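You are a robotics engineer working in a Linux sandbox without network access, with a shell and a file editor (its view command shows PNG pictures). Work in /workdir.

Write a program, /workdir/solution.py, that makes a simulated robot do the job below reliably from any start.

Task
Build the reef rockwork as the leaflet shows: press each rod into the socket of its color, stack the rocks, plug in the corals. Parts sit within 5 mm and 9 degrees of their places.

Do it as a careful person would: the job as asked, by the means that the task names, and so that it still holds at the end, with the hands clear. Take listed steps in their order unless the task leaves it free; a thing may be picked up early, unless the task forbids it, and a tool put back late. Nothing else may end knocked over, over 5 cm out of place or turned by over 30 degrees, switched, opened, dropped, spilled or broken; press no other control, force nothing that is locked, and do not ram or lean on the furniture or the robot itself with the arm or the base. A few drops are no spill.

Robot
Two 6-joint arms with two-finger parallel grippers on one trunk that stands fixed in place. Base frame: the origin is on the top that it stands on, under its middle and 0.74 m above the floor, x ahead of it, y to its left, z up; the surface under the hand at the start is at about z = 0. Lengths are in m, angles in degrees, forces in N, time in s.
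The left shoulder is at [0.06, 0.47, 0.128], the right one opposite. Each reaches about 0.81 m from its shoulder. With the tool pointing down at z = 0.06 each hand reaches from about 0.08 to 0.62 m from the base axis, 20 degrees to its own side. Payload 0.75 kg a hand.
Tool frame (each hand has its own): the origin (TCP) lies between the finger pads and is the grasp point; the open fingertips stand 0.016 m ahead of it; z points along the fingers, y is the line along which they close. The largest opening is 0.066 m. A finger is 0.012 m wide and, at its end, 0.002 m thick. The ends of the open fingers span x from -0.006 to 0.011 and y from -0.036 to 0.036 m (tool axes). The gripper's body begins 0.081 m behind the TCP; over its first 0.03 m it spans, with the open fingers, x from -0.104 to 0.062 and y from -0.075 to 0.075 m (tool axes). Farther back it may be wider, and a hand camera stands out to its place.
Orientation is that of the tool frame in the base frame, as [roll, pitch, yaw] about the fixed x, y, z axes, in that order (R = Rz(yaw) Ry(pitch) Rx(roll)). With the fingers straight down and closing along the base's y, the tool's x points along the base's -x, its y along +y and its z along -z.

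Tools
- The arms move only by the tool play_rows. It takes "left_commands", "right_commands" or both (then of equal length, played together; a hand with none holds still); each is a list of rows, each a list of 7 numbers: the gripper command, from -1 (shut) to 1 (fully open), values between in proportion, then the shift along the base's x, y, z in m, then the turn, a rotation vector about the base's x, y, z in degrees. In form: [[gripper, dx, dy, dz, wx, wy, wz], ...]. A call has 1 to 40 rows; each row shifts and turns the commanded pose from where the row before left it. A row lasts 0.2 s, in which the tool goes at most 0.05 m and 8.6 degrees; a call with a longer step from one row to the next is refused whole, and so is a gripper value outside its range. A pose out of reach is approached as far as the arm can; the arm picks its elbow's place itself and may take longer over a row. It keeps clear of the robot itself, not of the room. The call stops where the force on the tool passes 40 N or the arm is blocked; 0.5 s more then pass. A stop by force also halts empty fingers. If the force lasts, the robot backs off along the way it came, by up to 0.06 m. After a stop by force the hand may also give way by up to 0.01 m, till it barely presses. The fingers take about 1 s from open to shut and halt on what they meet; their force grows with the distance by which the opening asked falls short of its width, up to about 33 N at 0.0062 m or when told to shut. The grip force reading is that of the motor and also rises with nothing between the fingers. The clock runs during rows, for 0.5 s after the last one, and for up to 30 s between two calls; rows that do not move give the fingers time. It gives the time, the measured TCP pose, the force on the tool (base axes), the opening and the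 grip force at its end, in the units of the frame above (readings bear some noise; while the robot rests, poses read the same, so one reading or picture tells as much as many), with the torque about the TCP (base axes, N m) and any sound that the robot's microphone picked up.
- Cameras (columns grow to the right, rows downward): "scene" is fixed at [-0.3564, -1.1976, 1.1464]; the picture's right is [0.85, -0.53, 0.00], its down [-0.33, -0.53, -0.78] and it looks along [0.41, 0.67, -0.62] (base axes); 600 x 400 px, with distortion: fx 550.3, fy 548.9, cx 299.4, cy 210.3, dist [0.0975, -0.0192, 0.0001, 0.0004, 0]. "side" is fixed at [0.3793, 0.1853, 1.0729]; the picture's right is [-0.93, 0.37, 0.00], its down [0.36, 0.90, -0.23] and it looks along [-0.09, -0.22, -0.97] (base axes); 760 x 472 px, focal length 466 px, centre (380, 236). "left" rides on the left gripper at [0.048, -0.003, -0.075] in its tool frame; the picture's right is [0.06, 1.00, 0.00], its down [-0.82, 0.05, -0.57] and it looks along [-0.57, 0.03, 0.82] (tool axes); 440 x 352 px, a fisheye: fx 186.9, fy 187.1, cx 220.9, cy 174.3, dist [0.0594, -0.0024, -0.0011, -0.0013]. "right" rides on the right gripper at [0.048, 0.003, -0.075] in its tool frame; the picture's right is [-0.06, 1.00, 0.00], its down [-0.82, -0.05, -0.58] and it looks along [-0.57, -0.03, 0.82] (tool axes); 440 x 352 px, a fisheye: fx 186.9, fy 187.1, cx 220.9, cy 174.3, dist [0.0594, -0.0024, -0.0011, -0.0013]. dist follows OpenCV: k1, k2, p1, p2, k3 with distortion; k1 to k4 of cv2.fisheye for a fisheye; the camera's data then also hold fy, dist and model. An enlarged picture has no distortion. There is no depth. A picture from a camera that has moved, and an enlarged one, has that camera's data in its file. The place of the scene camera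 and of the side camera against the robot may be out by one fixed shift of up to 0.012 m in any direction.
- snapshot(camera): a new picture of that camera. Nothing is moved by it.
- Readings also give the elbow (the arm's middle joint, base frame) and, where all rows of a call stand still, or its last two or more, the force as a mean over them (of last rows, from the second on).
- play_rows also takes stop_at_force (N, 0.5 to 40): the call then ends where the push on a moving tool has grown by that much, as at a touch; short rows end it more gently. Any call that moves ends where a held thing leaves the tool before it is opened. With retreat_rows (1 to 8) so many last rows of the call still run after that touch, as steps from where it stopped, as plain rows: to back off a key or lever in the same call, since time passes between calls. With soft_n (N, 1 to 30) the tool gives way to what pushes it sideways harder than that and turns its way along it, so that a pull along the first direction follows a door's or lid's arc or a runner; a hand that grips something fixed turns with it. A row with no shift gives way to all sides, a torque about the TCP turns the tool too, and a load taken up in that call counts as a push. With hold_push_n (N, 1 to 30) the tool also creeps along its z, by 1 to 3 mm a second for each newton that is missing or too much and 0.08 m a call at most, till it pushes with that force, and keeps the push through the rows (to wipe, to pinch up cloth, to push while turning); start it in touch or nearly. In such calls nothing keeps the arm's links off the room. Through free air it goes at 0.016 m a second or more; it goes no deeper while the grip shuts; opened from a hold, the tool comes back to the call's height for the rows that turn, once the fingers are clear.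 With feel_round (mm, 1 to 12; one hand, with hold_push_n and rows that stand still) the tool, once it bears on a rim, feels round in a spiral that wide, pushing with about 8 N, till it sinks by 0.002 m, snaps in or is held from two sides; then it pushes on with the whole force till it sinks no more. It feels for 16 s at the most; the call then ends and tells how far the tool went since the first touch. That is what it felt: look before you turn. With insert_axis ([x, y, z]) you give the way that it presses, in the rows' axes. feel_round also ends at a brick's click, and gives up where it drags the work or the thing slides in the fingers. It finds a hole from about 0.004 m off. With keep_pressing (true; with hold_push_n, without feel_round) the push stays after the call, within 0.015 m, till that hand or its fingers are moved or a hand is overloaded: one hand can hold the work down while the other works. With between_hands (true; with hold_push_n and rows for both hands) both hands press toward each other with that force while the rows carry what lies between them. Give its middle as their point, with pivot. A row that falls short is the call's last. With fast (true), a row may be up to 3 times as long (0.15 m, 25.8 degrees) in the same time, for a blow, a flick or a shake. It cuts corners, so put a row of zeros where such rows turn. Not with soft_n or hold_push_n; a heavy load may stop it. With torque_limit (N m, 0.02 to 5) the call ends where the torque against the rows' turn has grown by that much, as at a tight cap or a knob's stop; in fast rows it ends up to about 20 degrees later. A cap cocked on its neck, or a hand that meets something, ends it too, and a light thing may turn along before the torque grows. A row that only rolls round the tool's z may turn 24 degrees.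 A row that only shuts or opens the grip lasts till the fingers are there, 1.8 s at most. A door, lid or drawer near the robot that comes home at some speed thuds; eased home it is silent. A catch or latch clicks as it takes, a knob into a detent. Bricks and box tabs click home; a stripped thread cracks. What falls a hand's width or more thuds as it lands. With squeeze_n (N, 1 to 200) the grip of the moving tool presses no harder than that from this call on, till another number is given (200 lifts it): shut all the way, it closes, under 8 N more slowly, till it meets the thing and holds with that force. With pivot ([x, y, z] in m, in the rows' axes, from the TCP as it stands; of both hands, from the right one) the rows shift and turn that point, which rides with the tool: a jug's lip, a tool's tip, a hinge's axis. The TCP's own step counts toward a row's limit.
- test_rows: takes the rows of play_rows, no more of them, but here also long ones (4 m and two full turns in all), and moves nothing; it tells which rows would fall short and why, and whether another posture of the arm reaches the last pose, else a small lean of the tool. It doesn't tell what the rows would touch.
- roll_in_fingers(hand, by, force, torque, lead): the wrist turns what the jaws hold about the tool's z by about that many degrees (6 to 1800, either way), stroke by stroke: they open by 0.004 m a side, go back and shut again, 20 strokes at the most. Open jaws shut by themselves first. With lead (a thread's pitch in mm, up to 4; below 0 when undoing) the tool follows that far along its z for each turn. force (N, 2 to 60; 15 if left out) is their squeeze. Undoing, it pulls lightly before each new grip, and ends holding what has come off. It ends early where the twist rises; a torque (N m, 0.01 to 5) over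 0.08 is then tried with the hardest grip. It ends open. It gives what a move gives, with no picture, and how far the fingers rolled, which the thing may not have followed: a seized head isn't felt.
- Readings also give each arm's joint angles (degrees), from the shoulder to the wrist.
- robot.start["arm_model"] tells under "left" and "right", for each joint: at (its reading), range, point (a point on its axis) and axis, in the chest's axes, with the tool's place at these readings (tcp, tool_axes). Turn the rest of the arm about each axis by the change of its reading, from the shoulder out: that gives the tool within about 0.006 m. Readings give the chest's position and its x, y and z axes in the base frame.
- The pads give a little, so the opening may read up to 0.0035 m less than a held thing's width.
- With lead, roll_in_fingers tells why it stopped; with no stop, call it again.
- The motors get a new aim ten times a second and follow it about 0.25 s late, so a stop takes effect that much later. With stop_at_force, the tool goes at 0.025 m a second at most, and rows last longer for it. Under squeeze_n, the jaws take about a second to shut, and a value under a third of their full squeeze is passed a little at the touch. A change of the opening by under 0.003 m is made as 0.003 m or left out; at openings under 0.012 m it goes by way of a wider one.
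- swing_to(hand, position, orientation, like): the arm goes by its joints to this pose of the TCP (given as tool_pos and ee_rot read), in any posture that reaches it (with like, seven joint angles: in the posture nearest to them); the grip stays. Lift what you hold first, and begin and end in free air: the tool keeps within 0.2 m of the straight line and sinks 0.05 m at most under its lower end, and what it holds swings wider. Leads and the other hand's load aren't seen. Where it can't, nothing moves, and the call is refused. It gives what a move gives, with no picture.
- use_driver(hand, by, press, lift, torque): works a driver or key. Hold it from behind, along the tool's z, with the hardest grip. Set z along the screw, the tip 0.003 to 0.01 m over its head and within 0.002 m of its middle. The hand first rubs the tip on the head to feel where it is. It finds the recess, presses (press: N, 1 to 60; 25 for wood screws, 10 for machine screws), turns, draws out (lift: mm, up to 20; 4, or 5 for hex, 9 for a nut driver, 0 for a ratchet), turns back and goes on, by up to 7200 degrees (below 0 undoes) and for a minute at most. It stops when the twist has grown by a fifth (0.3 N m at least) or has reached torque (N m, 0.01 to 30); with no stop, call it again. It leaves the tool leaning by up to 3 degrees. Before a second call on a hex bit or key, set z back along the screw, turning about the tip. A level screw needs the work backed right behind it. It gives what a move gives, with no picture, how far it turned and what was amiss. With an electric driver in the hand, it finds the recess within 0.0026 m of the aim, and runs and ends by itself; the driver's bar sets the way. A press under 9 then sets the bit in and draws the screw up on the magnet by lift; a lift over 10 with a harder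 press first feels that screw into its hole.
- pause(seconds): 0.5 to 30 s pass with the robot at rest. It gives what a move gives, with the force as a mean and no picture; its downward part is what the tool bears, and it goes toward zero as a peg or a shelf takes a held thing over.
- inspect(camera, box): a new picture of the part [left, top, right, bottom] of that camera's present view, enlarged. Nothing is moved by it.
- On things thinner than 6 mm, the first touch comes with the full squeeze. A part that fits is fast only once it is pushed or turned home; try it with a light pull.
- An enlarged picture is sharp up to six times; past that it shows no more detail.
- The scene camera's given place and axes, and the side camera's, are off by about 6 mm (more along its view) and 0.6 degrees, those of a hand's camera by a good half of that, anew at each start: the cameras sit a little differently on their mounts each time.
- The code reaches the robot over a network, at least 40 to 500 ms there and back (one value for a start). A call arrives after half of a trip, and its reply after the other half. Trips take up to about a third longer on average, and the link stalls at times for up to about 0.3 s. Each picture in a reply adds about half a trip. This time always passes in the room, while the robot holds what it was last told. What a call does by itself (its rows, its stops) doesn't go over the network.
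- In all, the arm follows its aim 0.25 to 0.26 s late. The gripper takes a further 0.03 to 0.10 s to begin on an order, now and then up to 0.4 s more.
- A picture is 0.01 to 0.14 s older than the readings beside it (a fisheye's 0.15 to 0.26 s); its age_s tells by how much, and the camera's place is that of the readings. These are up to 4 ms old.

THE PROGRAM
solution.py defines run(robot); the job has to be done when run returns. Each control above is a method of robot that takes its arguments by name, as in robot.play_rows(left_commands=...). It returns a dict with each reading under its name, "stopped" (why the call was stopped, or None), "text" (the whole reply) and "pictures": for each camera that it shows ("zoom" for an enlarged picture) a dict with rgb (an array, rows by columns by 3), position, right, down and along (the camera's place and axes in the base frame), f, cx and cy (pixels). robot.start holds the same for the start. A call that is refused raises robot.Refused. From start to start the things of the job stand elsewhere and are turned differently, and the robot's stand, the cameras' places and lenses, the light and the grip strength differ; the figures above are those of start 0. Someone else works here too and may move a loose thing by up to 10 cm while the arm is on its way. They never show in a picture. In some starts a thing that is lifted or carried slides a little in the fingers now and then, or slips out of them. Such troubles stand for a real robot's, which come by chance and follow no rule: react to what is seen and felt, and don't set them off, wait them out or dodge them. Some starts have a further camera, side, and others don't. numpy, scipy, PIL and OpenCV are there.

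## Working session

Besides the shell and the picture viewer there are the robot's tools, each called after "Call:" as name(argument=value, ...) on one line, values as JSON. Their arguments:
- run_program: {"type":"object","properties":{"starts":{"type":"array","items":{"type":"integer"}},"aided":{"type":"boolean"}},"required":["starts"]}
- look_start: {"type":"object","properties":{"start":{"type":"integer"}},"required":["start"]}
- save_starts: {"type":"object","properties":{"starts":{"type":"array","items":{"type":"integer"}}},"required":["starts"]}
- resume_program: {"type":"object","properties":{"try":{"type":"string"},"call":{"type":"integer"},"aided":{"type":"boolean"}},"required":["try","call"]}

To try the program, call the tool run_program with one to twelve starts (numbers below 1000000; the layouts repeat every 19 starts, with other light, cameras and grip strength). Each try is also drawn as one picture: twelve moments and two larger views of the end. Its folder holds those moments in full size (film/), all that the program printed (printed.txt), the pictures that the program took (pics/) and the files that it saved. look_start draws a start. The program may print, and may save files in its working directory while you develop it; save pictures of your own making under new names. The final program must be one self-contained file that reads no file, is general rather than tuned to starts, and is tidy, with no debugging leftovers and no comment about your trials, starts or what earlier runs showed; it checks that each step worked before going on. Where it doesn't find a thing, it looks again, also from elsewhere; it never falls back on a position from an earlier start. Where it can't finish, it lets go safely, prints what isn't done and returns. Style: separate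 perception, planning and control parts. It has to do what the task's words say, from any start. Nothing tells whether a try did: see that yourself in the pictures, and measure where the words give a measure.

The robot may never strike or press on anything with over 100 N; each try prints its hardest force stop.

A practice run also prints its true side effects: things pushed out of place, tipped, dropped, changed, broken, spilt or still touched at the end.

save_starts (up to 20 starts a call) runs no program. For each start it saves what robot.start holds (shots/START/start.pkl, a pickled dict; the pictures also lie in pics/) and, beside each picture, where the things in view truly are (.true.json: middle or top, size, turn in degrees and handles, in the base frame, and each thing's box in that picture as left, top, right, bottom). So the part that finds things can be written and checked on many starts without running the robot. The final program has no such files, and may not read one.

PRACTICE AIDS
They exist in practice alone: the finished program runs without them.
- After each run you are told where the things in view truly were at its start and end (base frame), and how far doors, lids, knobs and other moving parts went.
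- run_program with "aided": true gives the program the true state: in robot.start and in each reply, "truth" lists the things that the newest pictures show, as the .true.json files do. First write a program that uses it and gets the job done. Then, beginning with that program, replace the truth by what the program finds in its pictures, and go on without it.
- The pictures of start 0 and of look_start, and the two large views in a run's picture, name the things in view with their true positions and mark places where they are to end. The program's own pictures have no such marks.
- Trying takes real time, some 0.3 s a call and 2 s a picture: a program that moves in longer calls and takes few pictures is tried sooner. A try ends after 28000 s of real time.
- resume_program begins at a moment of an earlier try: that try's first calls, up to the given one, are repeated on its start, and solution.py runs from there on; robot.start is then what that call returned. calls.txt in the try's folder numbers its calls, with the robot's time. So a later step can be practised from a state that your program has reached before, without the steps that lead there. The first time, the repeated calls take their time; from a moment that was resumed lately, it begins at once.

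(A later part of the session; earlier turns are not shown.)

```bash
cd /workdir && cat dev/src/80_job.py
```

```text
# =============================================================================
# Control: the job
# =============================================================================

ENTERED = 0.005  # a part that has gone in so far stays there
SEARCH = ((0.0, 0.0), (0.0022, 0.0), (-0.0022, 0.0), (0.0, 0.002), (0.0, -0.002))  # along and across the camera's view
ATTEMPTS = 12


class Builder:
    """Puts in the parts one after the other, and checks each with the hand cameras."""

    def __init__(self, robot):
        self.robot = robot
        self.scene = Scene()
        self.crew = Crew(robot, self.scene)
        self.planner = Planner(self.scene, self.crew.models)
        self.failures = (Trouble, robot.Refused)
        self.undone = list(self.scene.parts)

    def build(self):
        self.crew.prepare()
        for _ in range(2):
            while self.undone:
                self.install(self.undone[0])
                self.undone.pop(0)
            self.review()
            if not self.undone:
                break

    def install(self, part):
        for attempt in range(1, ATTEMPTS + 1):
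            try:
                if self.advance(part):
                    return
            except self.failures as trouble:
                print(f"{part.name}: {trouble}")
                part.placed = False
                self.recover(let_go=attempt % 3 == 0)
        raise Trouble(f"the {part.name} could not be put in")

    def advance(self, part):
        """Does the next thing that a part needs; tells whether it now sits in its place."""
        for arm in self.crew.arms.values():
            if arm.load is part:
                return self.deliver(arm)
        side = None if part.placed else self.inspect(part)
        if part.placed and isinstance(part, Rock) and self.scene.seated(part):
            return True
        carry = self.planner.press(part) if part.placed and isinstance(part, Rod) else self.planner.carry(part, side)
        if carry is None:
            raise Trouble("no arm can take it")
        arm = self.crew.take_turn(carry.side)
        if part.placed:
            return self.press(arm, part, carry) if isinstance(part, Rod) else self.reseat(arm, part, carry)
        self.pick(arm, part, carry)
        if carry.final:
            return self.deliver(arm)
        self.set_down(arm, carry.target)
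        return False

    def inspect(self, part):
        """Takes a close look at a part and at what is near it; tells which arm did."""
        if part.frame is None:
            self.crew.find_missing(self.crew.survey(vary=1.0))
        if part.frame is None:
            raise Trouble("not found")
        carry = self.planner.carry(part)
        if carry is None:
            arm, near = self.crew.take_turn("left" if part.frame[1, 3] > 0 else "right"), None
        else:
            arm = self.crew.take_turn(carry.side)
            near = arm.model.solve(shifted(carry.source @ carry.grasp, 0.08 * UP))
        arm.set_fingers(FULL_GAP)
        views = self.crew.look_round(arm, outline_points(part), [part], near, above=LOOSE_TOP + 0.01)
        if not track(part, views, self.scene):
            part.frame = None
            raise Trouble("it is not where it was")
        track_neighbours(part, views, self.scene)
        part.placed = self.scene.engaged(part)
        return arm.side

    def grasp(self, arm, part, carry):
        """Closes the fingers on a part, after a last look from straight above it."""
        rise = approach_height(part, carry.source, carry.grasp)
        arm.set_fingers(part.opening)
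        self.crew.travel(arm, arm.model.solve(shifted(carry.source @ carry.grasp, rise * UP)))
        view = self.crew.look(arm, apply(carry.source, part.cloud), 15)
        fit = fit_close(part, view, self.scene, carry.source)
        if not convincing(fit):
            raise Trouble("it has moved")
        part.frame = nearest(part.equivalents(fit.frame), carry.source)
        tool = part.frame @ carry.grasp
        arm.settle(shifted(tool, rise * UP), PAD, within=0.0012)
        arm.line(tool, step=0.01, free=False)
        miss = apply(arm.tool, PAD) - apply(tool, PAD)
        if norm(miss) > 0.005:
            raise Trouble("the fingers met something")
        if abs(miss[2]) > 0.001:
            arm.line(shifted(tool, -miss[2] * UP), free=False)
        arm.set_fingers(0.0)
        if not part.grip[0] < arm.gap < part.grip[1]:
            raise Trouble("the fingers missed it")
        arm.held = arm.grasped = inverse(arm.tool) @ part.frame
        arm.held[1, 3] = inverse(carry.grasp)[1, 3]
        arm.load, arm.target = part, carry.target
        part.frame, part.placed = None, False
        return rise

    def pick(self, arm, part, carry):
        rise = self.grasp(arm, part, carry)
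        self.lift(arm, max(rise, 0.045))
        self.measure_load(arm)

    def lift(self, arm, height):
        """Goes straight up, as far as the arm can."""
        for share in (1.0, 0.75, 0.5, 0.25):
            target = shifted(arm.aimed, share * height * UP)
            if arm.model.slack(arm.model.solve(target)) > -rad(2.5):
                return arm.line(target, step=0.012, free=False)

    def measure_load(self, arm):
        """Looks where the part sits in the fingers; tells whether it has slid."""
        view = self.crew.look_at_load(arm)
        if arm.gap < arm.load.grip[0]:
            raise Trouble("it slipped out of the fingers")
        fit, slid = fit_held(arm.load, view, arm.grasped)
        arm.held = inverse(view.tool) @ fit.frame
        arm.grasped = arm.held if slid else arm.grasped
        return slid

    def deliver(self, arm):
        """Brings the held part to its place and lets go; tells whether it sits there."""
        part = arm.load
        self.sight_supports(arm, self.hover_pose(arm))
        self.crew.travel(arm, arm.model.solve(self.hover_pose(arm)))
        for offset in SEARCH:
            self.measure_load(arm)
            view = heading_of(apply(arm.tool, PAD) - arm.model.camera(arm.motors)[:3, 3])
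            goal = shifted(self.seat_pose(arm), about(2, view) @ (*offset, 0.0))
            arm.settle(shifted(goal @ inverse(arm.held), (part.depth + 0.004) * UP), arm.held[:3, 3])
            home = self.insert(arm, goal)
            height = arm.load_frame[2, 3] - goal[2, 3]
            if height < part.depth - ENTERED:
                self.release(arm, shifted(goal, max(height, 0.0) * UP), placed=True)
                return self.check(arm, part) and home
            self.lift(arm, part.depth + 0.01 - height)
        raise Trouble("it does not go in")

    def seat_pose(self, arm):
        """The held part's goal, turned as planned if the part's turn is free."""
        goal = nearest(arm.load.equivalents(self.scene.goal(arm.load)), arm.target)
        if arm.model.slack(arm.model.solve(goal @ inverse(arm.held))) < 0:
            goals, merit = self.planner.at_seat(arm.side, arm.load, inverse(arm.held)[None])
            if not np.isfinite(merit[0]):
                self.put_aside(arm)
                raise Trouble("its place is out of reach with this grip")
            goal = arm.target = goals[0]
        return goal

    def hover_pose(self, arm):
        return shifted(self.seat_pose(arm) @ inverse(arm.held), (arm.load.depth + CLEAR_ABOVE) * UP)

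    def sight_supports(self, arm, hover):
        """Measures what the held part is to go into or onto; follows the plate if that has been moved."""
        scene, part, near = self.scene, arm.load, arm.model.solve(hover)
        for attempt in range(3):
            points = np.vstack([entry + lathe((0.013, 0.0), (0.005, -0.012), count=4) for entry in scene.entries(part)])
            self.crew.take_turn(arm.side)
            views = self.crew.look_round(arm, points, part.supports, near, above=scene.top() + 0.012, margin=16)
            if fit_supports(part, views, scene):
                return
            track(scene.plate, self.crew.survey(vary=min(attempt, 1)), scene)
        raise Trouble("its place was not found")

    def insert(self, arm, goal):
        """Lowers the held part toward its goal; tells whether it was pressed home."""
        part, is_rock = arm.load, isinstance(arm.load, Rock)
        for _ in range(2):
            home = arm.bear_down(goal @ inverse(arm.held), arm.held[:3, 3], part.seating_force,
                                 part.depth - part.lead_in, 0.015 if is_rock else 0.0)
            if home and arm.gap > part.grip[0] or not self.measure_load(arm):
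                break
        return home or is_rock

    def set_down(self, arm, frame):
        """Puts the held part on the table."""
        self.crew.travel(arm, arm.model.solve(shifted(frame @ inverse(arm.held), 0.05 * UP)))
        self.measure_load(arm)
        arm.line(shifted(frame @ inverse(arm.held), 0.012 * UP), step=0.012)
        self.lower_and_release(arm, frame)

    def lower_and_release(self, arm, frame):
        arm.bear_down(shifted(frame @ inverse(arm.held), -0.004 * UP), arm.held[:3, 3], 0.0, 0.02, 0.0)
        self.release(arm, arm.load_frame, placed=False)

    def put_aside(self, arm):
        """Puts the held part on the table nearby or, failing that, on whatever is under it."""
        stop = self.planner.nearest_stop(arm.side, arm.load, inverse(arm.held), arm.tool[:3, 3])
        if stop is not None:
            return self.set_down(arm, stop)
        self.lower_and_release(arm, shifted(arm.load_frame, -apply(arm.load_frame, arm.load.cloud)[:, 2].min() * UP))

    def release(self, arm, frame, placed):
        part, arm.load = arm.load, None
        part.frame, part.placed = frame, placed
        arm.set_fingers(part.opening)
        self.lift(arm, approach_height(part, frame, inverse(arm.held)) + 0.01)

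    def check(self, arm, part):
        """Looks whether a part that has just been put in sits in its place."""
        scene, points = self.scene, outline_points(part)
        views = [self.crew.look(arm, points, 25)] + self.crew.look_round(arm, points, [part], margin=25, count=1)
        part.placed = False
        fit = fit_built(part, views, scene, part.frame)
        if not convincing(fit):
            raise Trouble("it is not where it was put")
        part.frame = fit.frame
        if not scene.seated(part):
            fit_plate(part.middle, views, scene)
        part.placed = scene.engaged(part)
        if scene.seated(part) and isinstance(part, Rod):
            part.frame = scene.goal(part)
        return scene.seated(part)

    def reseat(self, arm, part, carry):
        """Takes a part that is in or on its supports again, and brings it home."""
        self.grasp(arm, part, carry)
        goal = self.seat_pose(arm)
        if isinstance(part, Rock):
            height = arm.load_frame[2, 3] - goal[2, 3]
            arm.line(shifted(goal @ inverse(arm.held), (height + 0.004) * UP), free=False)
        home = self.insert(arm, goal)
        self.release(arm, shifted(goal, max(arm.load_frame[2, 3] - goal[2, 3], 0.0) * UP), placed=True)
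        return self.check(arm, part) and home

    def press(self, arm, rod, carry):
        """Presses a rod home by its top, with the shut fingers."""
        top, tool = apply(inverse(carry.grasp), UP * rod.height), carry.source @ carry.grasp
        arm.set_fingers(0.0)
        self.crew.travel(arm, arm.model.solve(shifted(tool, 0.025 * UP)))
        arm.settle(shifted(tool, 0.005 * UP), top, within=0.0008, tries=5)
        home = arm.bear_down(shifted(tool, (rod.seat[2, 3] - rod.frame[2, 3]) * UP), top, rod.seating_force)
        self.lift(arm, 0.04)
        arm.set_fingers(rod.opening)
        rod.frame = self.scene.goal(rod)
        return self.check(arm, rod) and home

    def review(self):
        """Looks at the corals once more: they are only in their places if all that is under them is."""
        scene = self.scene
        corals = [part for part in scene.parts if isinstance(part, Coral)]
        arm = min(self.crew.arms.values(), key=lambda each: norm(each.tool[:3, 3] - scene.plate.middle))
        points = np.vstack([outline_points(coral) for coral in corals])
        views = self.crew.look_round(arm, points, corals, above=scene.top() + 0.02, margin=12)
        for coral in corals:
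            fit = fit_built(coral, views, scene, coral.frame)
            if fit.seen > 0.5 and not (convincing(fit) and norm(fit.frame[:3, 3] - coral.frame[:3, 3]) < 0.005):
                coral.placed = False
                self.undone.append(coral)

    def recover(self, let_go):
        """Brings the hands clear of the work, with nothing in them if `let_go` says so."""
        for arm in self.crew.arms.values():
            try:
                arm.wait()
                if arm.load is not None and arm.gap < arm.load.grip[0]:
                    arm.load = None
                if arm.load is None and arm.opening == 0.0:
                    arm.set_fingers(min(max(arm.gap + 0.02, 0.036), FULL_GAP))
                arm.aimed = arm.tool
                if arm.tool[2, 3] < 0.2:
                    self.lift(arm, 0.05)
                if arm.load is not None and let_go:
                    self.put_aside(arm)
            except self.failures as trouble:
                print(f"{arm.side} arm: {trouble}")

    def withdraw(self):
        for arm in sorted(self.crew.arms.values(), key=lambda each: each.tool[2, 3]):
            try:
                self.crew.rest(arm)
            except self.failures as trouble:
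                print(f"{arm.side} arm: {trouble}")


def run(robot):
    builder = Builder(robot)
    try:
        builder.build()
    except builder.failures as trouble:
        print(f"Stopped: {trouble}")
        builder.recover(let_go=True)
    builder.withdraw()
    names = ", ".join(part.name for part in builder.undone)
    print(f"Not done: {names}." if names else "The rockwork is built.")
```

```bash
cd /workdir && cat dev/src/70_arm.py dev/src/75_crew.py
```

```text
# =============================================================================
# Control: one arm
# =============================================================================

STIFFNESS = np.array([240.0, 240.0, 215.0, 65.0, 65.0, 65.0])  # of the joints, in N m per radian
TOUCH_FORCE, LIGHT_FORCE = 5.0, 13.0
PICTURE_AGE = 0.4  # a picture lags the readings by less than this


class Trouble(Exception):
    """A step did not go as planned."""


class Arm:
    """Moves one arm in the calibrated frame and makes up for its joints' friction."""

    def __init__(self, robot, side):
        self.robot, self.side = robot, side
        self.model = ArmModel(robot.start, side)
        self.opening = FULL_GAP
        self.load = None  # the part in the fingers
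        self.grasped = self.held = None  # its pose in the tool frame: as it was taken, and as last seen
        self.target = None  # the frame to which it is being carried
        self.command = tool_of(robot.start, side)
        self.sag = np.zeros(6)  # command minus reading, without the friction's share
        self._read(robot.start)
        self.sense = np.zeros(6)  # the way each joint last turned, and where it then was
        self.mark = self.motors
        self.aimed = self.tool

    def _read(self, reply):
        self.reply = reply
        self.motors = self.model.given.solve(tool_of(reply, self.side))
        self.gap = reply[self.side + "_finger_gap"]
        self.pressing = reply[self.side + "_ft_force"][2]

    @property
    def joints(self):
        return self.motors + self.model.offsets

    @property
    def tool(self):
        return self.model.forward(self.joints)

    @property
    def load_frame(self):
        return self.tool @ self.held

    @property
    def friction(self):
        """By how much each joint trails its command."""
        stretch = norm(self.model.links(self.motors)[1][:2] - self.model.shoulder[:2])
        return rad([0.27, 0.2 + 0.7 * stretch, 0.41, 0.12, 0.1, 0.22])

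    def _rows(self, commands):
        """The rows that lead through commanded poses."""
        grip = float(np.clip(2 * self.opening / FULL_GAP - 1, -1.0, 1.0))
        steps = [difference(before, after) for before, after in zip([self.command, *commands], commands)]
        return {self.side + "_commands": [[grip, *step[:3].tolist(), *np.degrees(step[3:]).tolist()] for step in steps]}

    def _play(self, commands, still):
        """Sends commanded poses; tells why the robot stopped, if it did."""
        commands = list(commands) + [commands[-1]] * still
        for first in range(0, len(commands), 40):
            batch = commands[first:first + 40]
            self._read(self.robot.play_rows(**self._rows(batch)))
            self.command = batch[-1]
            if self.reply["stopped"]:
                self.command = tool_of(self.reply, self.side)
                return self.reply["stopped"]
            if re.search(rf"out of reach.*\b{len(batch)} \(", self.reply["text"]):
                self.command = self.model.given.forward(self.motors + self.sag + self.sense * self.friction)
                return "out of reach"
        return None

    def _aim(self, aims, step):
        """Commands joint vectors, with as many rows between them as keep the steps short."""
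        given = self.model.given
        rows = [given.solve(self.command)]
        for aim in np.clip(aims, given.stops[0] + rad(0.7), given.stops[1] - rad(0.7)):
            for count in itertools.count(1):
                piece = np.linspace(rows[-1], aim, count + 1)
                tools = given.forward(piece)
                steps = np.array([difference(a, b) for a, b in zip(tools, tools[1:])])
                if norm(steps[:, :3]).max() <= step and norm(steps[:, 3:]).max() <= rad(7.5):
                    break
            rows += list(piece[1:])
        return self._play(given.forward(np.array(rows[1:])), 1)

    def accepts(self, q):
        """Whether the robot would take the arm to a posture, and a little farther down and toward its base."""
        given, aim = self.model.given, q - self.model.offsets + self.sag
        tools = given.forward(np.linspace(given.solve(self.command), aim, 16)[1:])
        beyond = shifted(tools[-1], -0.003 * np.array([np.cos(q[0]), np.sin(q[0]), 1.0]))
        text = self.robot.test_rows(**self._rows([*tools, beyond]))["text"]
        return not re.search(rf"fall short.*\b{len(tools) + 1} \(", text)

    def follow(self, route, step=0.03, free=True):
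        """Passes through joint waypoints; `free` says that nothing is touched on the way."""
        friction, before, aims = self.friction, self.motors, []
        for waypoint in np.asarray(route) - self.model.offsets:
            moves = np.abs(waypoint - self.mark) > rad(0.15)
            self.sense = np.where(moves, np.sign(waypoint - self.mark), self.sense)
            self.mark = np.where(moves, waypoint, self.mark)
            aims.append(waypoint + self.sag + self.sense * friction)
        stopped = self._aim(aims, step)
        self.aimed = self.model.forward(route[-1])
        if free and stopped and (stopped != "out of reach" or norm(self.tool[:3, 3] - self.aimed[:3, 3]) > 0.015):
            raise Trouble(f"the {self.side} arm was stopped: {stopped}")
        if free and not stopped:
            self.sag += np.where(np.abs(self.motors - before) > rad(3), 0.8, 0.4) * (waypoint - self.motors)
        return stopped

    def line(self, target, step=0.02, free=True):
        """Moves the tool straight to a pose."""
        whole = difference(self.aimed, target)
        count = int(max(norm(whole[:3]) / step, norm(whole[3:]) / rad(6))) + 1
        route = self.model.solve(np.array([nudged(self.aimed, whole * k / count) for k in range(1, count + 1)]))
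        if np.abs(np.diff(np.vstack([self.joints, route]), axis=0)).max() > rad(45):
            raise Trouble(f"the {self.side} arm cannot go straight there")
        return self.follow(route, step + 0.012, free)

    def settle(self, target, point=np.zeros(3), within=0.001, tries=3):
        """Brings a point of the tool frame exactly over its place, ready to go straight down.

        The joints stick and slip, so each correction backs them off and brings them in again,
        the way they will turn on the way down.
        """
        goal = self.model.solve(target) - self.model.offsets
        down = np.linalg.solve(self.model.jacobian(goal), np.r_[-0.01 * UP, 0, 0, 0])
        self.line(target)
        for attempt in range(tries):
            miss = apply(self.tool, point) - apply(target, point)
            sense = np.where(np.abs(down) > rad(0.15), np.sign(down), self.sense)
            if norm(miss * (1, 1, 0.5)) < within and np.all(sense == self.sense):
                break
            self.sense, self.mark = sense, goal
            aim, back = goal + self.sag + sense * self.friction, sense * (2 * self.friction + rad(0.5)) + 0.5 * down
            if self._aim([aim - share * back for share in (1.0, 1.0, 0.67, 0.33, 0.0)], 0.04):
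                break
            self.sag += max(0.35, 0.7 - 0.1 * attempt) * (goal - self.motors)

    def push(self, target, point, force):
        """Aims at a pose and adds what bends the soft joints into a downward force at a point of the tool."""
        q = self.model.solve(target)
        wrench = np.r_[-force * UP, np.cross(target[:3, :3] @ point, -force * UP)]
        self.aimed, self.mark = target, q - self.model.offsets
        self.sense = np.clip((self.mark - self.motors) / rad(0.15), -1.0, 1.0)
        bend = self.model.jacobian(q).T @ wrench / STIFFNESS
        return self._aim([self.mark + self.sag + self.sense * self.friction + bend], 0.008)

    def bear_down(self, target, point, most, firm=np.inf, stride=0.0, past=0.004):
        """Lowers a point of the tool to its place at the target, or so far past it, pressing harder where it sticks.

        Only under the height `firm` does it use more than a light force, or long strides.
        Tells whether something snapped, or took the whole force near the target.
        """
        def height():
            return apply(self.tool, point)[2] - apply(target, point)[2]

        force, home, stopped = 0.0, False, None
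        while height() > -past and not home and not stopped:
            before = height()
            lead = max(min(0.003, before + past + 0.001), min(before, stride) if before < firm and not force else 0.0)
            stopped = self.push(shifted(target, (before - lead) * UP), point, force)
            home = "snap" in str(self.reply.get("heard"))
            limit = most if height() < firm else min(most, LIGHT_FORCE)
            if before - height() > 0.003:
                force = max(force - 5.0, 0.0)
            elif before - height() < 0.0008:
                if self.pressing >= limit or force > limit + 8:
                    home = home or height() < 0.003
                    break
                force += np.clip(limit + 1 - self.pressing, 2.0, 5.0)
        self.push(self.tool, point, 0.0)
        return home

    def set_fingers(self, opening):
        """Opens or shuts the fingers and waits for them."""
        travel, self.opening = abs(opening - self.gap), opening
        if travel > 0.002:
            self._play([self.command], 1 + int(travel / 0.015))

    def wait(self):
        self._play([self.command], 4)

    def picture(self, points=None, margin=10.0):
        """The hand camera's whole picture, or an enlarged one of the region that holds the points."""
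        time.sleep(PICTURE_AGE)
        if points is None:
            return self.robot.snapshot(camera=self.side)["pictures"][self.side]
        lens = self.model.lens
        pixels = np.clip(lens.project(apply(inverse(self.model.camera(self.motors)), points)), 0, lens.size)
        half = np.clip(np.ptp(pixels, axis=0).max() / 2 + margin, 30, 150)
        middle = np.clip((pixels.min(axis=0) + pixels.max(axis=0)) / 2, half, lens.size - half)
        box = [int(value) for value in np.r_[middle - half, middle + half]]
        return self.robot.inspect(camera=self.side, box=box)["pictures"]["zoom"]
# =============================================================================
# Control: both arms in the scene, and their looks
# =============================================================================

UNSURVEYED = [Block(pose((0.3, 0.0, 0.0)), (1.0, 1.0, 0.115)), Block(pose((0.75, 0.0, 0.0)), (0.3, 1.0, 0.24))]


class Crew:
    """Moves the arms through free space, one at a time, and takes pictures with them."""

    def __init__(self, robot, scene):
        self.scene = scene
        self.arms = {side: Arm(robot, side) for side in ("left", "right")}
        self.models = [arm.model for arm in self.arms.values()]
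        self.unknown = UNSURVEYED
        self.generator = np.random.default_rng(0)

    def other(self, arm):
        return next(each for each in self.arms.values() if each is not arm)

    def robot_blocks(self, arm):
        return trunk_blocks(self.models) + arm_blocks(self.other(arm).model, self.other(arm).joints)

    def space(self, arm, touched=()):
        load = None if arm.load is None else np.c_[apply(arm.held, arm.load.spheres[:, :3]), arm.load.spheres[:, 3]]
        return Space(arm.model, self.robot_blocks(arm) + self.unknown + self.scene.blocks(touched),
                     max(arm.gap, arm.opening), load, [block for thing in touched for block in thing.blocks()])

    def travel(self, arm, goal):
        route = self.space(arm).path(arm.joints, goal)
        if route is None:
            raise Trouble(f"the {arm.side} arm has no free way")
        arm.follow(route[1:], step=0.04)

    def rest(self, arm):
        posture = polar_posture(arm.model, *REST)
        if np.abs(arm.joints - posture).max() > rad(8):
            self.travel(arm, posture)

    def take_turn(self, side):
        """Gives the table to one arm."""
        self.rest(self.other(self.arms[side]))
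        return self.arms[side]

    def look(self, arm, points=None, margin=10.0):
        load = None if arm.load is None else apply(arm.held, arm.load.cloud)
        return View(arm.picture(points, margin), arm.model, arm.gap, self.robot_blocks(arm), load)

    def look_at_load(self, arm):
        return View(arm.picture(apply(arm.load_frame, arm.load.cloud), 25), arm.model, arm.gap)

    def look_round(self, arm, points, subject, near=None, above=0.0, margin=None, count=2):
        """Views of points on the subject's things from different sides; enlarged ones if a margin is given."""
        load = None if arm.load is None else apply(arm.held, arm.load.cloud)
        postures = viewpoints(self.space(arm), points, self.scene.blocks(subject) + self.robot_blocks(arm),
                              arm.model.clear_pixels(arm.model.lens, arm.gap, load),
                              arm.joints if near is None else near, self.generator, above, count)
        if not len(postures):
            raise Trouble(f"the {arm.side} arm cannot get a view of the {subject[0].name}")
        views = []
        for posture in postures:
            self.travel(arm, posture)
            views.append(self.look(arm) if margin is None else self.look(arm, points, margin))
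        return views

    def survey(self, vary=0.0):
        """Views of the whole table from high above; `vary` takes them from other places."""
        views = []
        for side in self.arms:
            arm = self.take_turn(side)
            for stand in SURVEY:
                posture = polar_posture(arm.model, *(stand + vary * self.generator.uniform(-1, 1, 4) * (15, 0.04, 0, 8)))
                if arm.model.slack(posture) > 0 and self.space(arm).path(arm.joints, posture) is not None:
                    self.travel(arm, posture)
                    views.append(self.look(arm))
        return views

    def view_rings(self, arm, plate, postures):
        """Enlarged views of the plate's rings, and where this arm last saw the plate."""
        views = []
        for posture in postures:
            self.travel(arm, posture)
            views.append(self.look(arm, apply(plate, SOCKETS), 28))
            rings = find_rings(self.look(arm)) if find_rings(views[-1]) is None else None
            if rings is not None:
                plate = plate_through(rings)
                views[-1] = self.look(arm, rings, 20)
        return views, plate

    def prepare(self):
        """Calibrates both arms against the plate and finds where everything is."""
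        for arm in self.arms.values():
            arm.set_fingers(FULL_GAP)
            self.rest(arm)
        for attempt in range(4):
            views = self.survey(vary=min(attempt, 1))
            if self.calibrate(views):
                break
        else:
            raise Trouble("the plate's rings were not seen well enough")
        for attempt in range(3):
            self.find_missing(views)
            if attempt == 2 or len(self.scene.known()) == len(self.scene.things):
                break
            views = views + self.survey(vary=1.0)
        self.unknown = UNSURVEYED[1:] if self.scene.leaflet.frame is None else []

    def calibrate(self, survey):
        """Looks at the plate's rings from many postures; tells whether that has calibrated the arms."""
        for model in self.models:
            model.cast = colour_cast([view for view in survey if view.model is model])
        seen = [(view.model, rings) for view in survey for rings in [find_rings(view)] if rings is not None]
        if not seen:
            return False
        views = []
        for side in self.arms:
            arm = self.take_turn(side)
            plate = plate_through(np.median([rings for model, rings in seen if model is arm.model] or [seen[-1][1]], axis=0))
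            found, plate = self.view_rings(arm, plate, calibration_postures(self.space(arm), plate, 10, self.generator))
            views += found
        for view in views:
            rings = find_rings(view) if view.model is not arm.model else None
            if rings is not None:
                again = self.view_rings(self.take_turn(view.model.side), plate_through(rings), [view.motors + view.model.offsets])[0]
                self.scene.plate.frame = calibrate_on_views(self.models, views + again, survey, plate)
                break
        for arm in self.arms.values():
            if self.scene.plate.frame is None:
                arm.model.errors = np.zeros_like(arm.model.errors)
            arm.aimed = arm.tool
        return self.scene.plate.frame is not None

    def find_missing(self, views):
        for thing in self.scene.things:
            if thing.frame is None and all(thing is not arm.load for arm in self.arms.values()):
                fit = locate(thing, views, self.scene)
                if not convincing(fit) and self.scene.ready(thing):
                    fallen_in = fit_built(thing, views, self.scene, self.scene.goal(thing))
                    fit = fallen_in if convincing(fallen_in) else fit
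                if fit is not None and fit.agreement > 0.3:
                    thing.frame = fit.frame
```

```bash
cd /workdir && cat dev/src/50_space.py dev/src/55_looks.py dev/src/60_grasps.py
```

```text
# =============================================================================
# Planning: free space and paths
# =============================================================================

LOOSE_TOP = 0.07  # longer ways stay over this height, in case a loose part has been moved into them


def arm_blocks(model, q):
    """An arm as an obstacle to the other one."""
    elbow, wrist, tool = model.links(q)
    return [capsule(model.shoulder, elbow, 0.055), capsule(elbow, wrist, 0.055),
            Block(tool @ pose((-0.03, 0.0, -0.1)), (0.095, 0.076, 0.116), 0.01)]


def trunk_blocks(models):
    """The mast and the arms' pedestals."""
    blocks = [capsule((0, 0, -0.05), (0, 0, 0.03), 0.056), capsule((0, 0, 0.06), (-0.18, 0, 0.6), 0.036)]
    for model in models:
        foot = model.shoulder * (1, 1, 0)
        blocks += [capsule(foot, foot + 0.05 * UP, 0.066), capsule(foot, model.shoulder, 0.052),
                   Block(pose(foot), (0.088, 0.088, 0.004), 0.012)]
    return blocks


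class Space:
    """Tells how far one arm, with what it carries, stays from the obstacles."""

    def __init__(self, model, blocks, gap=FULL_GAP, load=None, touched=()):
        self.model, self.blocks, self.touched = model, list(blocks), list(touched)
        self.hand = np.vstack([finger_spheres(gap), PALM_SPHERES + (0, 0, 0, 0.005)])
        self.near = np.vstack([finger_spheres(gap)] + ([] if load is None else [load]))

    def clearance(self, q):
        """Clearance for joint vectors (n, 6).

        Fingers and load may come close to things; the hand's body and the arm need more room,
        also from the blocks in `touched`, which the fingers and the load are meant to meet.
        """
        elbow, wrist, tool = self.model.links(np.atleast_2d(q))
        near_points, near_radii = apply(tool, self.near[:, :3]), self.near[:, 3]
        steps = np.linspace(0.0, 1.0, 8)[:, None]
        forearm = elbow[:, None] * steps + wrist[:, None] * (1 - steps)
        far_points = np.concatenate([apply(tool, PALM_SPHERES[:, :3]), forearm], axis=1)
        far_radii = np.r_[PALM_SPHERES[:, 3], np.full(8, 0.04)] + 0.005
        gaps = [(far_points[..., 2] - far_radii).min(axis=1),
                (near_points[..., 2] - near_radii).min(axis=1) + 0.004]
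        for block in self.blocks:
            gaps.append((block.distance(near_points) - near_radii).min(axis=1))
        for block in self.blocks + self.touched:
            gaps.append((block.distance(far_points) - far_radii).min(axis=1))
        return np.min(gaps, axis=0)

    def own_clearance(self, q):
        """Clearance from the zones round the arm's pedestal and upper arm in which the robot may refuse to go."""
        elbow, _, tool = self.model.given.links(np.atleast_2d(q) - self.model.offsets)
        shoulder, points = self.model.shoulder, apply(tool, self.hand[:, :3])
        dome = Block(pose(shoulder * (1, 1, 0) - (0.025, 0.006 * self.model.outward, 0.0)), (0.051, 0.022, 0.014), 0.101)
        along, offset = (elbow - shoulder)[:, None], points - shoulder
        share = np.clip((offset * along).sum(axis=-1) / self.model.upper ** 2, 0.0, 1.0)
        distances = np.minimum(dome.distance(points), norm(offset - share[..., None] * along) - 0.052)
        return (distances - self.hand[:, 3]).min(axis=1)

    def lowest(self, q):
        """The height of the lowest point of the fingers and their load."""
        return (apply(self.model.forward(q), self.near[:, :3])[..., 2] - self.near[:, 3]).min(axis=-1)

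    def admits(self, tools, room=0.004):
        """Joints for tool poses (n, 4, 4), and their clearance (-1 where out of reach or too tight)."""
        q = self.model.solve(tools)
        clear = np.full(len(q), -1.0)
        reached = self.model.slack(q) > 0
        if reached.any():
            clear[reached] = np.minimum(self.clearance(q[reached]), self.own_clearance(q[reached]) + room - 0.005)
        return q, np.where(clear >= room, clear, -1.0)

    def raised(self, q, height):
        """The posture with the tool higher by so much, drawn in where the arm needs that."""
        tool = shifted(self.model.forward(q), height * UP)
        inward = -np.array([np.cos(q[0]), np.sin(q[0]), 0.0])
        pulls = np.array([0.0, 0.01, 0.02, 0.04, 0.06, 0.09, -0.03, -0.06, 0.13, 0.18])
        options = self.model.solve(pose(tool[:3, 3] + np.outer(pulls, inward), tool[:3, :3]))
        usable = (self.model.slack(options) > min(0.0, self.model.slack(q))) & (np.abs(options - q).max(axis=1) < 1.5)
        return options[np.argmax(usable)] if usable.any() else q

    def path(self, start, goal, room=0.02):
        """Joint waypoints from start to goal that keep clear, or None."""
        end_points = self.model.forward(np.array([start, goal]))[:, :3, 3]
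        least = end_points[:, 2].min()
        if norm(np.diff(end_points[:, :2], axis=0)) > 0.06:
            least = max(least, LOOSE_TOP + (end_points[:, 2] - self.lowest(np.array([start, goal]))).max())
        neutral = self.model.solve(pose(self.model.shoulder + (0.3, 0.0, 0.15), hand_rotation(0.0)))

        def climb(q, height):
            lift = height - self.model.forward(q)[2, 3]
            return [self.raised(q, part * lift) for part in (0.0, 1 / 3, 2 / 3, 1.0)] if lift > 0 else [q]

        def routes():
            for height in np.arange(least, 0.36, 0.03):
                yield climb(start, height) + climb(goal, height)[::-1]
            for height, share in itertools.product((0.2, 0.3), (0.5, 0.0, 1.0)):
                first, last = climb(start, height), climb(goal, height)[::-1]
                drawn_in = [np.r_[q[0], neutral[1:5], start[5] * (1 - share) + goal[5] * share]
                            for q in (start, goal)]
                yield first + drawn_in + last

        def keeps(samples, measure, wanted):
            # Near a tight end the path only has to be about as clear as that end.
            away = norm(self.model.forward(samples)[:, None, :3, 3] - end_points)
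            near_ends = measure([start, goal]) - 0.002 + 0.15 * np.maximum(away - 0.04, 0.0)
            return np.all(measure(samples) >= np.minimum(wanted, near_ends.min(axis=1)))

        for wanted in (room, room / 3):
            for route in routes():
                samples = self.sampled(route)
                if keeps(samples, self.clearance, wanted) and keeps(samples, self.own_clearance, wanted - room):
                    return route
        return None

    def sampled(self, route):
        pieces = [route[0][None]]
        for a, b in zip(route, route[1:]):
            count = int(np.abs(b - a) @ (0.6, 0.6, 0.5, 0.2, 0.2, 0.1) / 0.02) + 1
            pieces.append(np.linspace(a, b, count + 1)[1:])
        return np.vstack(pieces)
# =============================================================================
# Planning: where to look from
# =============================================================================

def polar_posture(model, heading, radius, height, pitch):
    """A posture given from the arm's base axis; headings and pitches in degrees, outward positive."""
    heading = rad(heading) * model.outward
    position = (*(model.shoulder[:2] + radius * np.array([np.cos(heading), np.sin(heading)])), height)
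    return model.solve(pose(position, hand_rotation(heading, rad(pitch))))


REST = (10, 0.26, 0.3, -12)
SURVEY = (REST, (-5, 0.42, 0.3, 15), (-35, 0.26, 0.3, -12), (-80, 0.27, 0.3, -12),
          (-85, 0.42, 0.3, 10), (-55, 0.44, 0.3, 12))


def aimed_tools(model, target, rotations, distances, pixel=(220, 95)):
    """Tool poses that show a point at this pixel of the hand camera, from these distances."""
    mount = model.mount()
    ahead = mount[:3, 3] + distances[:, None] * (model.lens.rays(pixel) @ mount[:3, :3].T)
    return pose(target - np.einsum("...ij,...j->...i", rotations, ahead), rotations)


def calibration_postures(space, plate, count, generator):
    """Postures that show all three rings and together tell most about the arm's errors."""
    model, sockets, tries = space.model, apply(plate, SOCKETS), 1500
    rotations = hand_rotation(heading_of(plate[:3, 3] - model.shoulder) + generator.uniform(-2.2, 2.2, tries),
                              generator.uniform(-0.4, 0.9, tries), generator.uniform(-0.35, 0.35, tries))
    q, clear = space.admits(aimed_tools(model, sockets.mean(axis=0), rotations,
                                        generator.uniform(0.19, 0.36, tries)), room=0.025)
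    q = q[(clear > 0) & (model.slack(q) > rad(6))]

    def pixels(errors):
        return model.lens.project(apply(inverse(model.camera(q - model.offsets, errors)), sockets))

    seen = pixels(model.errors)
    usable = np.all((seen[..., 1] > 30) & ((seen[..., 1] < 118) | (np.abs(seen[..., 0] - 220) < 30)), axis=1)
    slopes = np.stack([(pixels(model.errors + step) - seen).reshape(len(q), 6) / 0.003
                       for step in np.diag(0.01 * ERROR_SPREADS)], axis=-1)[usable]
    gains, q = np.swapaxes(slopes, 1, 2) @ slopes, q[usable]
    known, chosen = np.eye(len(ERROR_SPREADS)), []
    for _ in range(min(count, len(q))):
        worth = np.linalg.slogdet(known + gains)[1]
        worth[chosen] = -np.inf
        chosen.append(int(np.argmax(worth)))
        known = known + gains[chosen[-1]]
    return sorted(q[chosen], key=lambda posture: posture[5])


def viewpoints(space, points, hiding, clear_pixels, near, generator, above=0.0, count=2):
    """Postures close to `near` that show the points from different sides.

    The fingers and their load stay over the height `above`; the blocks in `hiding` may be in the way.
    """
    model, middle, tries = space.model, points.mean(axis=0), 2500
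    tool = model.forward(near)
    turns = generator.normal(0.0, 1.0, (tries, 3)) * generator.uniform(0.2, 1.0, (tries, 1))
    rotations = hand_rotation(heading_of(tool[:3, 1]) - np.pi / 2 + 1.5 * turns[:, 0],
                              np.clip(0.2 + 0.6 * turns[:, 1], -0.5, 0.8), 0.2 * turns[:, 2])
    distances = generator.uniform(0.12, 0.27, tries)
    tools = aimed_tools(model, middle, rotations, distances, generator.uniform((70, 35), (370, 200), (tries, 2)))
    q, clear = space.admits(tools, room=0.022)
    usable = (clear > 0) & (model.slack(q) > rad(3)) & (space.lowest(q) > above)
    q, distances, cameras = q[usable], distances[usable], tools[usable] @ model.mount()
    eyes = cameras[:, :3, 3]
    pixels = model.lens.project(apply(inverse(cameras), points))
    shown = cv2.erode(clear_pixels, None, iterations=6, borderValue=0)[
        tuple(np.clip(pixels, 0, model.lens.size - 1).astype(int).T[::-1])].T > 0
    for block in hiding:
        shown &= ~block.hides(np.tile(points, (len(q), 1)), np.repeat(eyes, len(points), axis=0)).reshape(shown.shape)
    rays = unit(eyes - middle)
    merit = (6 * shown.mean(axis=1) - 8 * distances - 2 * np.abs(np.arcsin(rays[:, 2]) - rad(55))
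             - np.abs(q - near) @ (1.0, 0.5, 0.5, 0.5, 0.5, 0.4))
    chosen = []
    for _ in range(count if len(q) else 0):
        chosen.append(np.argmax(merit))
        merit = merit - 4 * np.clip(1 - norm(rays - rays[chosen[-1]]) / 0.7, 0.0, 1.0)
    return q[chosen[::-1]]
# =============================================================================
# Planning: grasps, and who carries a part where
# =============================================================================

PAD = np.array([0.002, 0.0, 0.008])  # the point between the fingers that bears on a part
CLEAR_ABOVE = 0.014  # how far a part or the fingers are kept over what they are about to meet


def pad_grasp(point, heading, pitch, roll=0.0):
    rotation = hand_rotation(heading, rad(pitch), rad(roll))
    return pose(np.asarray(point) - rotation @ PAD, rotation)


def overhang(pitch):
    """How far the fingers' ends reach below the pad's point."""
    return 0.008 * np.cos(rad(pitch)) + (0.0075 if pitch > 0 else -0.005) * np.sin(rad(pitch))


def grasps_of(part):
    """Tool poses in the part's frame, and their costs."""
    pitches = (-55, -47, -40, -33, -20, 0, 10, 20, 30, 38, 45, 52, 60, 68)
    if isinstance(part, Rod):
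        # The shallow grasps take a lying rod without the fingers meeting the table.
        found = [(pad_grasp((0, 0, part.height - 0.022), 0.0, pitch), abs(pitch - 18) / 40) for pitch in pitches]
        found += [(pad_grasp((way * (0.004 - overhang(pitch - 90 * way)), 0, part.height - 0.026), 0.0, pitch),
                   2 + abs(pitch - 18) / 40) for way in (-1, 1) for pitch in pitches if way * pitch > 30]
    elif isinstance(part, Coral):
        found = [(pad_grasp((0, 0, DISC_BOTTOM + 0.0017 + overhang(pitch)), 0.0, pitch), abs(pitch - 24) / 40)
                 for pitch in pitches]
    else:
        found = [(pad_grasp((0, 0, part.height / 2), heading, pitch, roll), abs(pitch - 5) / 40 + abs(roll) / 8)
                 for heading in (0.0, np.pi) for pitch in (-25, -12, 0, 10, 20, 30, 40) for roll in (-8, 0, 8)]
    return np.array([grasp for grasp, _ in found]), np.array([cost for _, cost in found])


def approach_height(part, frame, grasp):
    """How far over a grasp the hand has to be for its fingers to clear the part."""
    return max(apply(frame, part.cloud)[:, 2].max() - apply(frame @ grasp, PAD)[2] + 0.01 + CLEAR_ABOVE, 0.04)


@dataclass
class Carry:
    """One arm takes a part from one frame to another, which is its seat or a stop on the table."""
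    side: str
    grasp: np.ndarray
    source: np.ndarray
    target: np.ndarray
    final: bool


class Planner:
    """Plans with the scene as it is known, and with the idle arm at rest."""

    def __init__(self, scene, models, accepts):
        """accepts(side, joints) tells whether the robot would go to a posture."""
        self.scene, self.models, self.accepts = scene, {model.side: model for model in models}, accepts
        self.shunned = {side: [] for side in self.models}  # postures that have failed, and how much that counts

    def space(self, side, part, touched=()):
        idle = next(model for model in self.models.values() if model.side != side)
        blocks = trunk_blocks(self.models.values()) + arm_blocks(idle, polar_posture(idle, *REST))
        return Space(self.models[side], blocks + self.scene.blocks([part, *touched]), part.opening, None,
                     [block for thing in touched for block in thing.blocks()])

    def rate_grasps(self, space, frames, grasps, rise):
        """For each grasp, the best of the part's frames and its merit.

        The hand must be able to go straight up from there by `rise`; where it cannot, the merit is -inf.
        """
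        tools = (frames[None] @ grasps[:, None]).reshape(-1, 4, 4)
        postures = np.array([space.model.solve(shifted(tools, height * UP)) for height in np.linspace(0.0, rise, 4)])
        slack = np.minimum(space.model.slack(postures).min(axis=0), rad(20))
        clear = np.where((slack > 0) & (np.ptp(postures, axis=0).max(axis=-1) < rad(60)), 0.015, -1.0)
        own = np.zeros(len(tools))
        for q in postures:
            live = clear > 0.001
            if live.any():
                clear[live] = np.minimum(clear[live], space.clearance(q[live]))
                own[live] = np.minimum(own[live], space.own_clearance(q[live]) - 0.004)
        merit = 2 * np.sqrt(np.abs(clear) / 0.015) + slack / rad(20) + own / 0.008 - np.abs(postures[0]) @ (0, 0, 0, 0.3, 0, 0.1)
        for q, weight in self.shunned[space.model.side]:
            merit[np.abs(postures[0] - q).max(axis=1) < rad(4)] -= weight
        merit = np.where((clear > 0.001) & (own > -0.05), merit, -np.inf).reshape(len(grasps), -1)
        return frames[merit.argmax(axis=1)], merit.max(axis=1)

    def at_source(self, side, part, grasps):
        rise = max(approach_height(part, part.frame, grasps[0]), 0.05)
        touched = [part, *part.supports] if part.placed and isinstance(part, Coral) else [part]
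        return self.rate_grasps(self.space(side, part, touched), part.equivalents(part.frame), grasps, rise)

    def at_seat(self, side, part, grasps):
        space = self.space(side, part, part.supports if isinstance(part, Coral) else ())
        return self.rate_grasps(space, part.equivalents(self.scene.goal(part)), grasps, max(part.depth + CLEAR_ABOVE, 0.045))

    def stops(self, part, postures, near):
        """Frames in which the part can be put on a free piece of table, the nearest first."""
        spots = np.stack(np.meshgrid(np.arange(0.08, 0.52, 0.025), np.arange(-0.45, 0.46, 0.025), [0.01]), -1).reshape(-1, 3)
        blocks = self.scene.blocks([part]) + trunk_blocks(self.models.values())
        room = np.min([block.distance(spots) for block in blocks], axis=0)
        for index in np.argsort(norm(spots - near) - 2 * np.minimum(room, 0.07)):
            frames = shifted(postures[::len(postures) // 16 + 1], spots[index] * (1, 1, 0))
            points = apply(frames, part.spheres[:, :3])
            free = np.min([(block.distance(points) - part.spheres[:, 3]).min(axis=1) for block in blocks], axis=0) > 0.018
            if free.any():
                yield frames[free]

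    def at_stop(self, side, part, frames, grasps):
        """For each of a stop's frames, and for each grasp: the equivalent frame to use and its merit."""
        space = self.space(side, part)
        return zip(*(self.rate_grasps(space, part.equivalents(frame), grasps, 0.055) for frame in frames))

    def shun(self, carry, weight=0.7):
        for frame in (carry.source, carry.target):
            self.shunned[carry.side].append((self.models[carry.side].solve(frame @ carry.grasp), weight))

    def carry(self, part, rather=None):
        """The next carry that brings a part to its seat or to where it can be taken anew, or None."""
        for _ in range(30):
            carry = self.best_carry(part, rather)
            if carry is None:
                break
            space = self.space(carry.side, part)
            q = space.model.solve(carry.source @ carry.grasp)
            if space.own_clearance(q)[0] > 0.008 or self.accepts(carry.side, q):
                return carry
            self.shunned[carry.side].append((q, np.inf))
        return None

    def best_carry(self, part, rather):
        grasps, costs = grasps_of(part)
        takes = {side: self.at_source(side, part, grasps) for side in self.models}
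        puts = {side: self.at_seat(side, part, grasps) for side in self.models}
        merits = {side: takes[side][1] + puts[side][1] - costs for side in self.models}
        side = max(merits, key=lambda each: merits[each].max() + (each == rather))
        best = np.argmax(merits[side])
        if np.isfinite(merits[side][best]):
            return Carry(side, grasps[best], takes[side][0][best], puts[side][0][best], True)
        giver = max(takes, key=lambda each: (takes[each][1] - costs).max())
        taker = max(puts, key=lambda each: (puts[each][1] - costs).max())
        first, second = (np.flatnonzero(np.isfinite(rating[1])) for rating in (takes[giver], puts[taker]))
        if not len(first) or not len(second):
            return None
        middle = (self.models[giver].shoulder + self.models[taker].shoulder) / 2 * (1, 1, 0) + (0.2, 0.0, 0.0)
        options = []
        for frames in itertools.islice(self.stops(part, part.steady_postures(), middle), 150):
            targets, giving = self.at_stop(giver, part, frames, grasps[first])
            giving = np.array(giving) + (takes[giver][1] - costs)[first]
            usable = np.flatnonzero(np.isfinite(giving.max(axis=1)))
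            if len(usable):
                taking = np.array(list(self.at_stop(taker, part, frames[usable], grasps[second]))[1])
                taking = (taking + (puts[taker][1] - costs)[second]).max(axis=1)
                for index, merit in zip(usable[np.isfinite(taking)], taking[np.isfinite(taking)]):
                    best = np.argmax(giving[index])
                    options.append((merit + giving[index, best], Carry(
                        giver, grasps[first[best]], takes[giver][0][first[best]], targets[index][best], False)))
            if len(options) > 12:
                break
        return max(options, key=lambda option: option[0])[1] if options else None

    def press(self, rod):
        """How to set the ends of the shut fingers on top of a rod, or None."""
        pitches = np.array([0, 10, 20, 30, 40])
        rotations = hand_rotation(0.0, rad(pitches))
        ends = np.array([(0.007 if pitch else 0.0025, 0.0, 0.016) for pitch in pitches])
        grasps = pose(UP * rod.height - np.einsum("nij,nj->ni", rotations, ends), rotations)
        ratings = {side: self.at_source(side, rod, grasps) for side in self.models}
        side = max(ratings, key=lambda each: (ratings[each][1] - pitches / 15).max())
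        frames, merits = ratings[side]
        best = np.argmax(merits - pitches / 15)
        return Carry(side, grasps[best], frames[best], frames[best], True) if np.isfinite(merits[best]) else None

    def nearest_stop(self, side, part, grasp, near):
        """A frame on the table in which a part that is held with this grasp can be put down."""
        for postures in (part.steady_postures(), np.array(part.postures())):
            for frames in itertools.islice(self.stops(part, postures, near), 60):
                targets, merits = self.at_stop(side, part, frames, grasp[None])
                if np.isfinite(np.max(merits)):
                    return targets[np.argmax(merits)][0]
        return None
```

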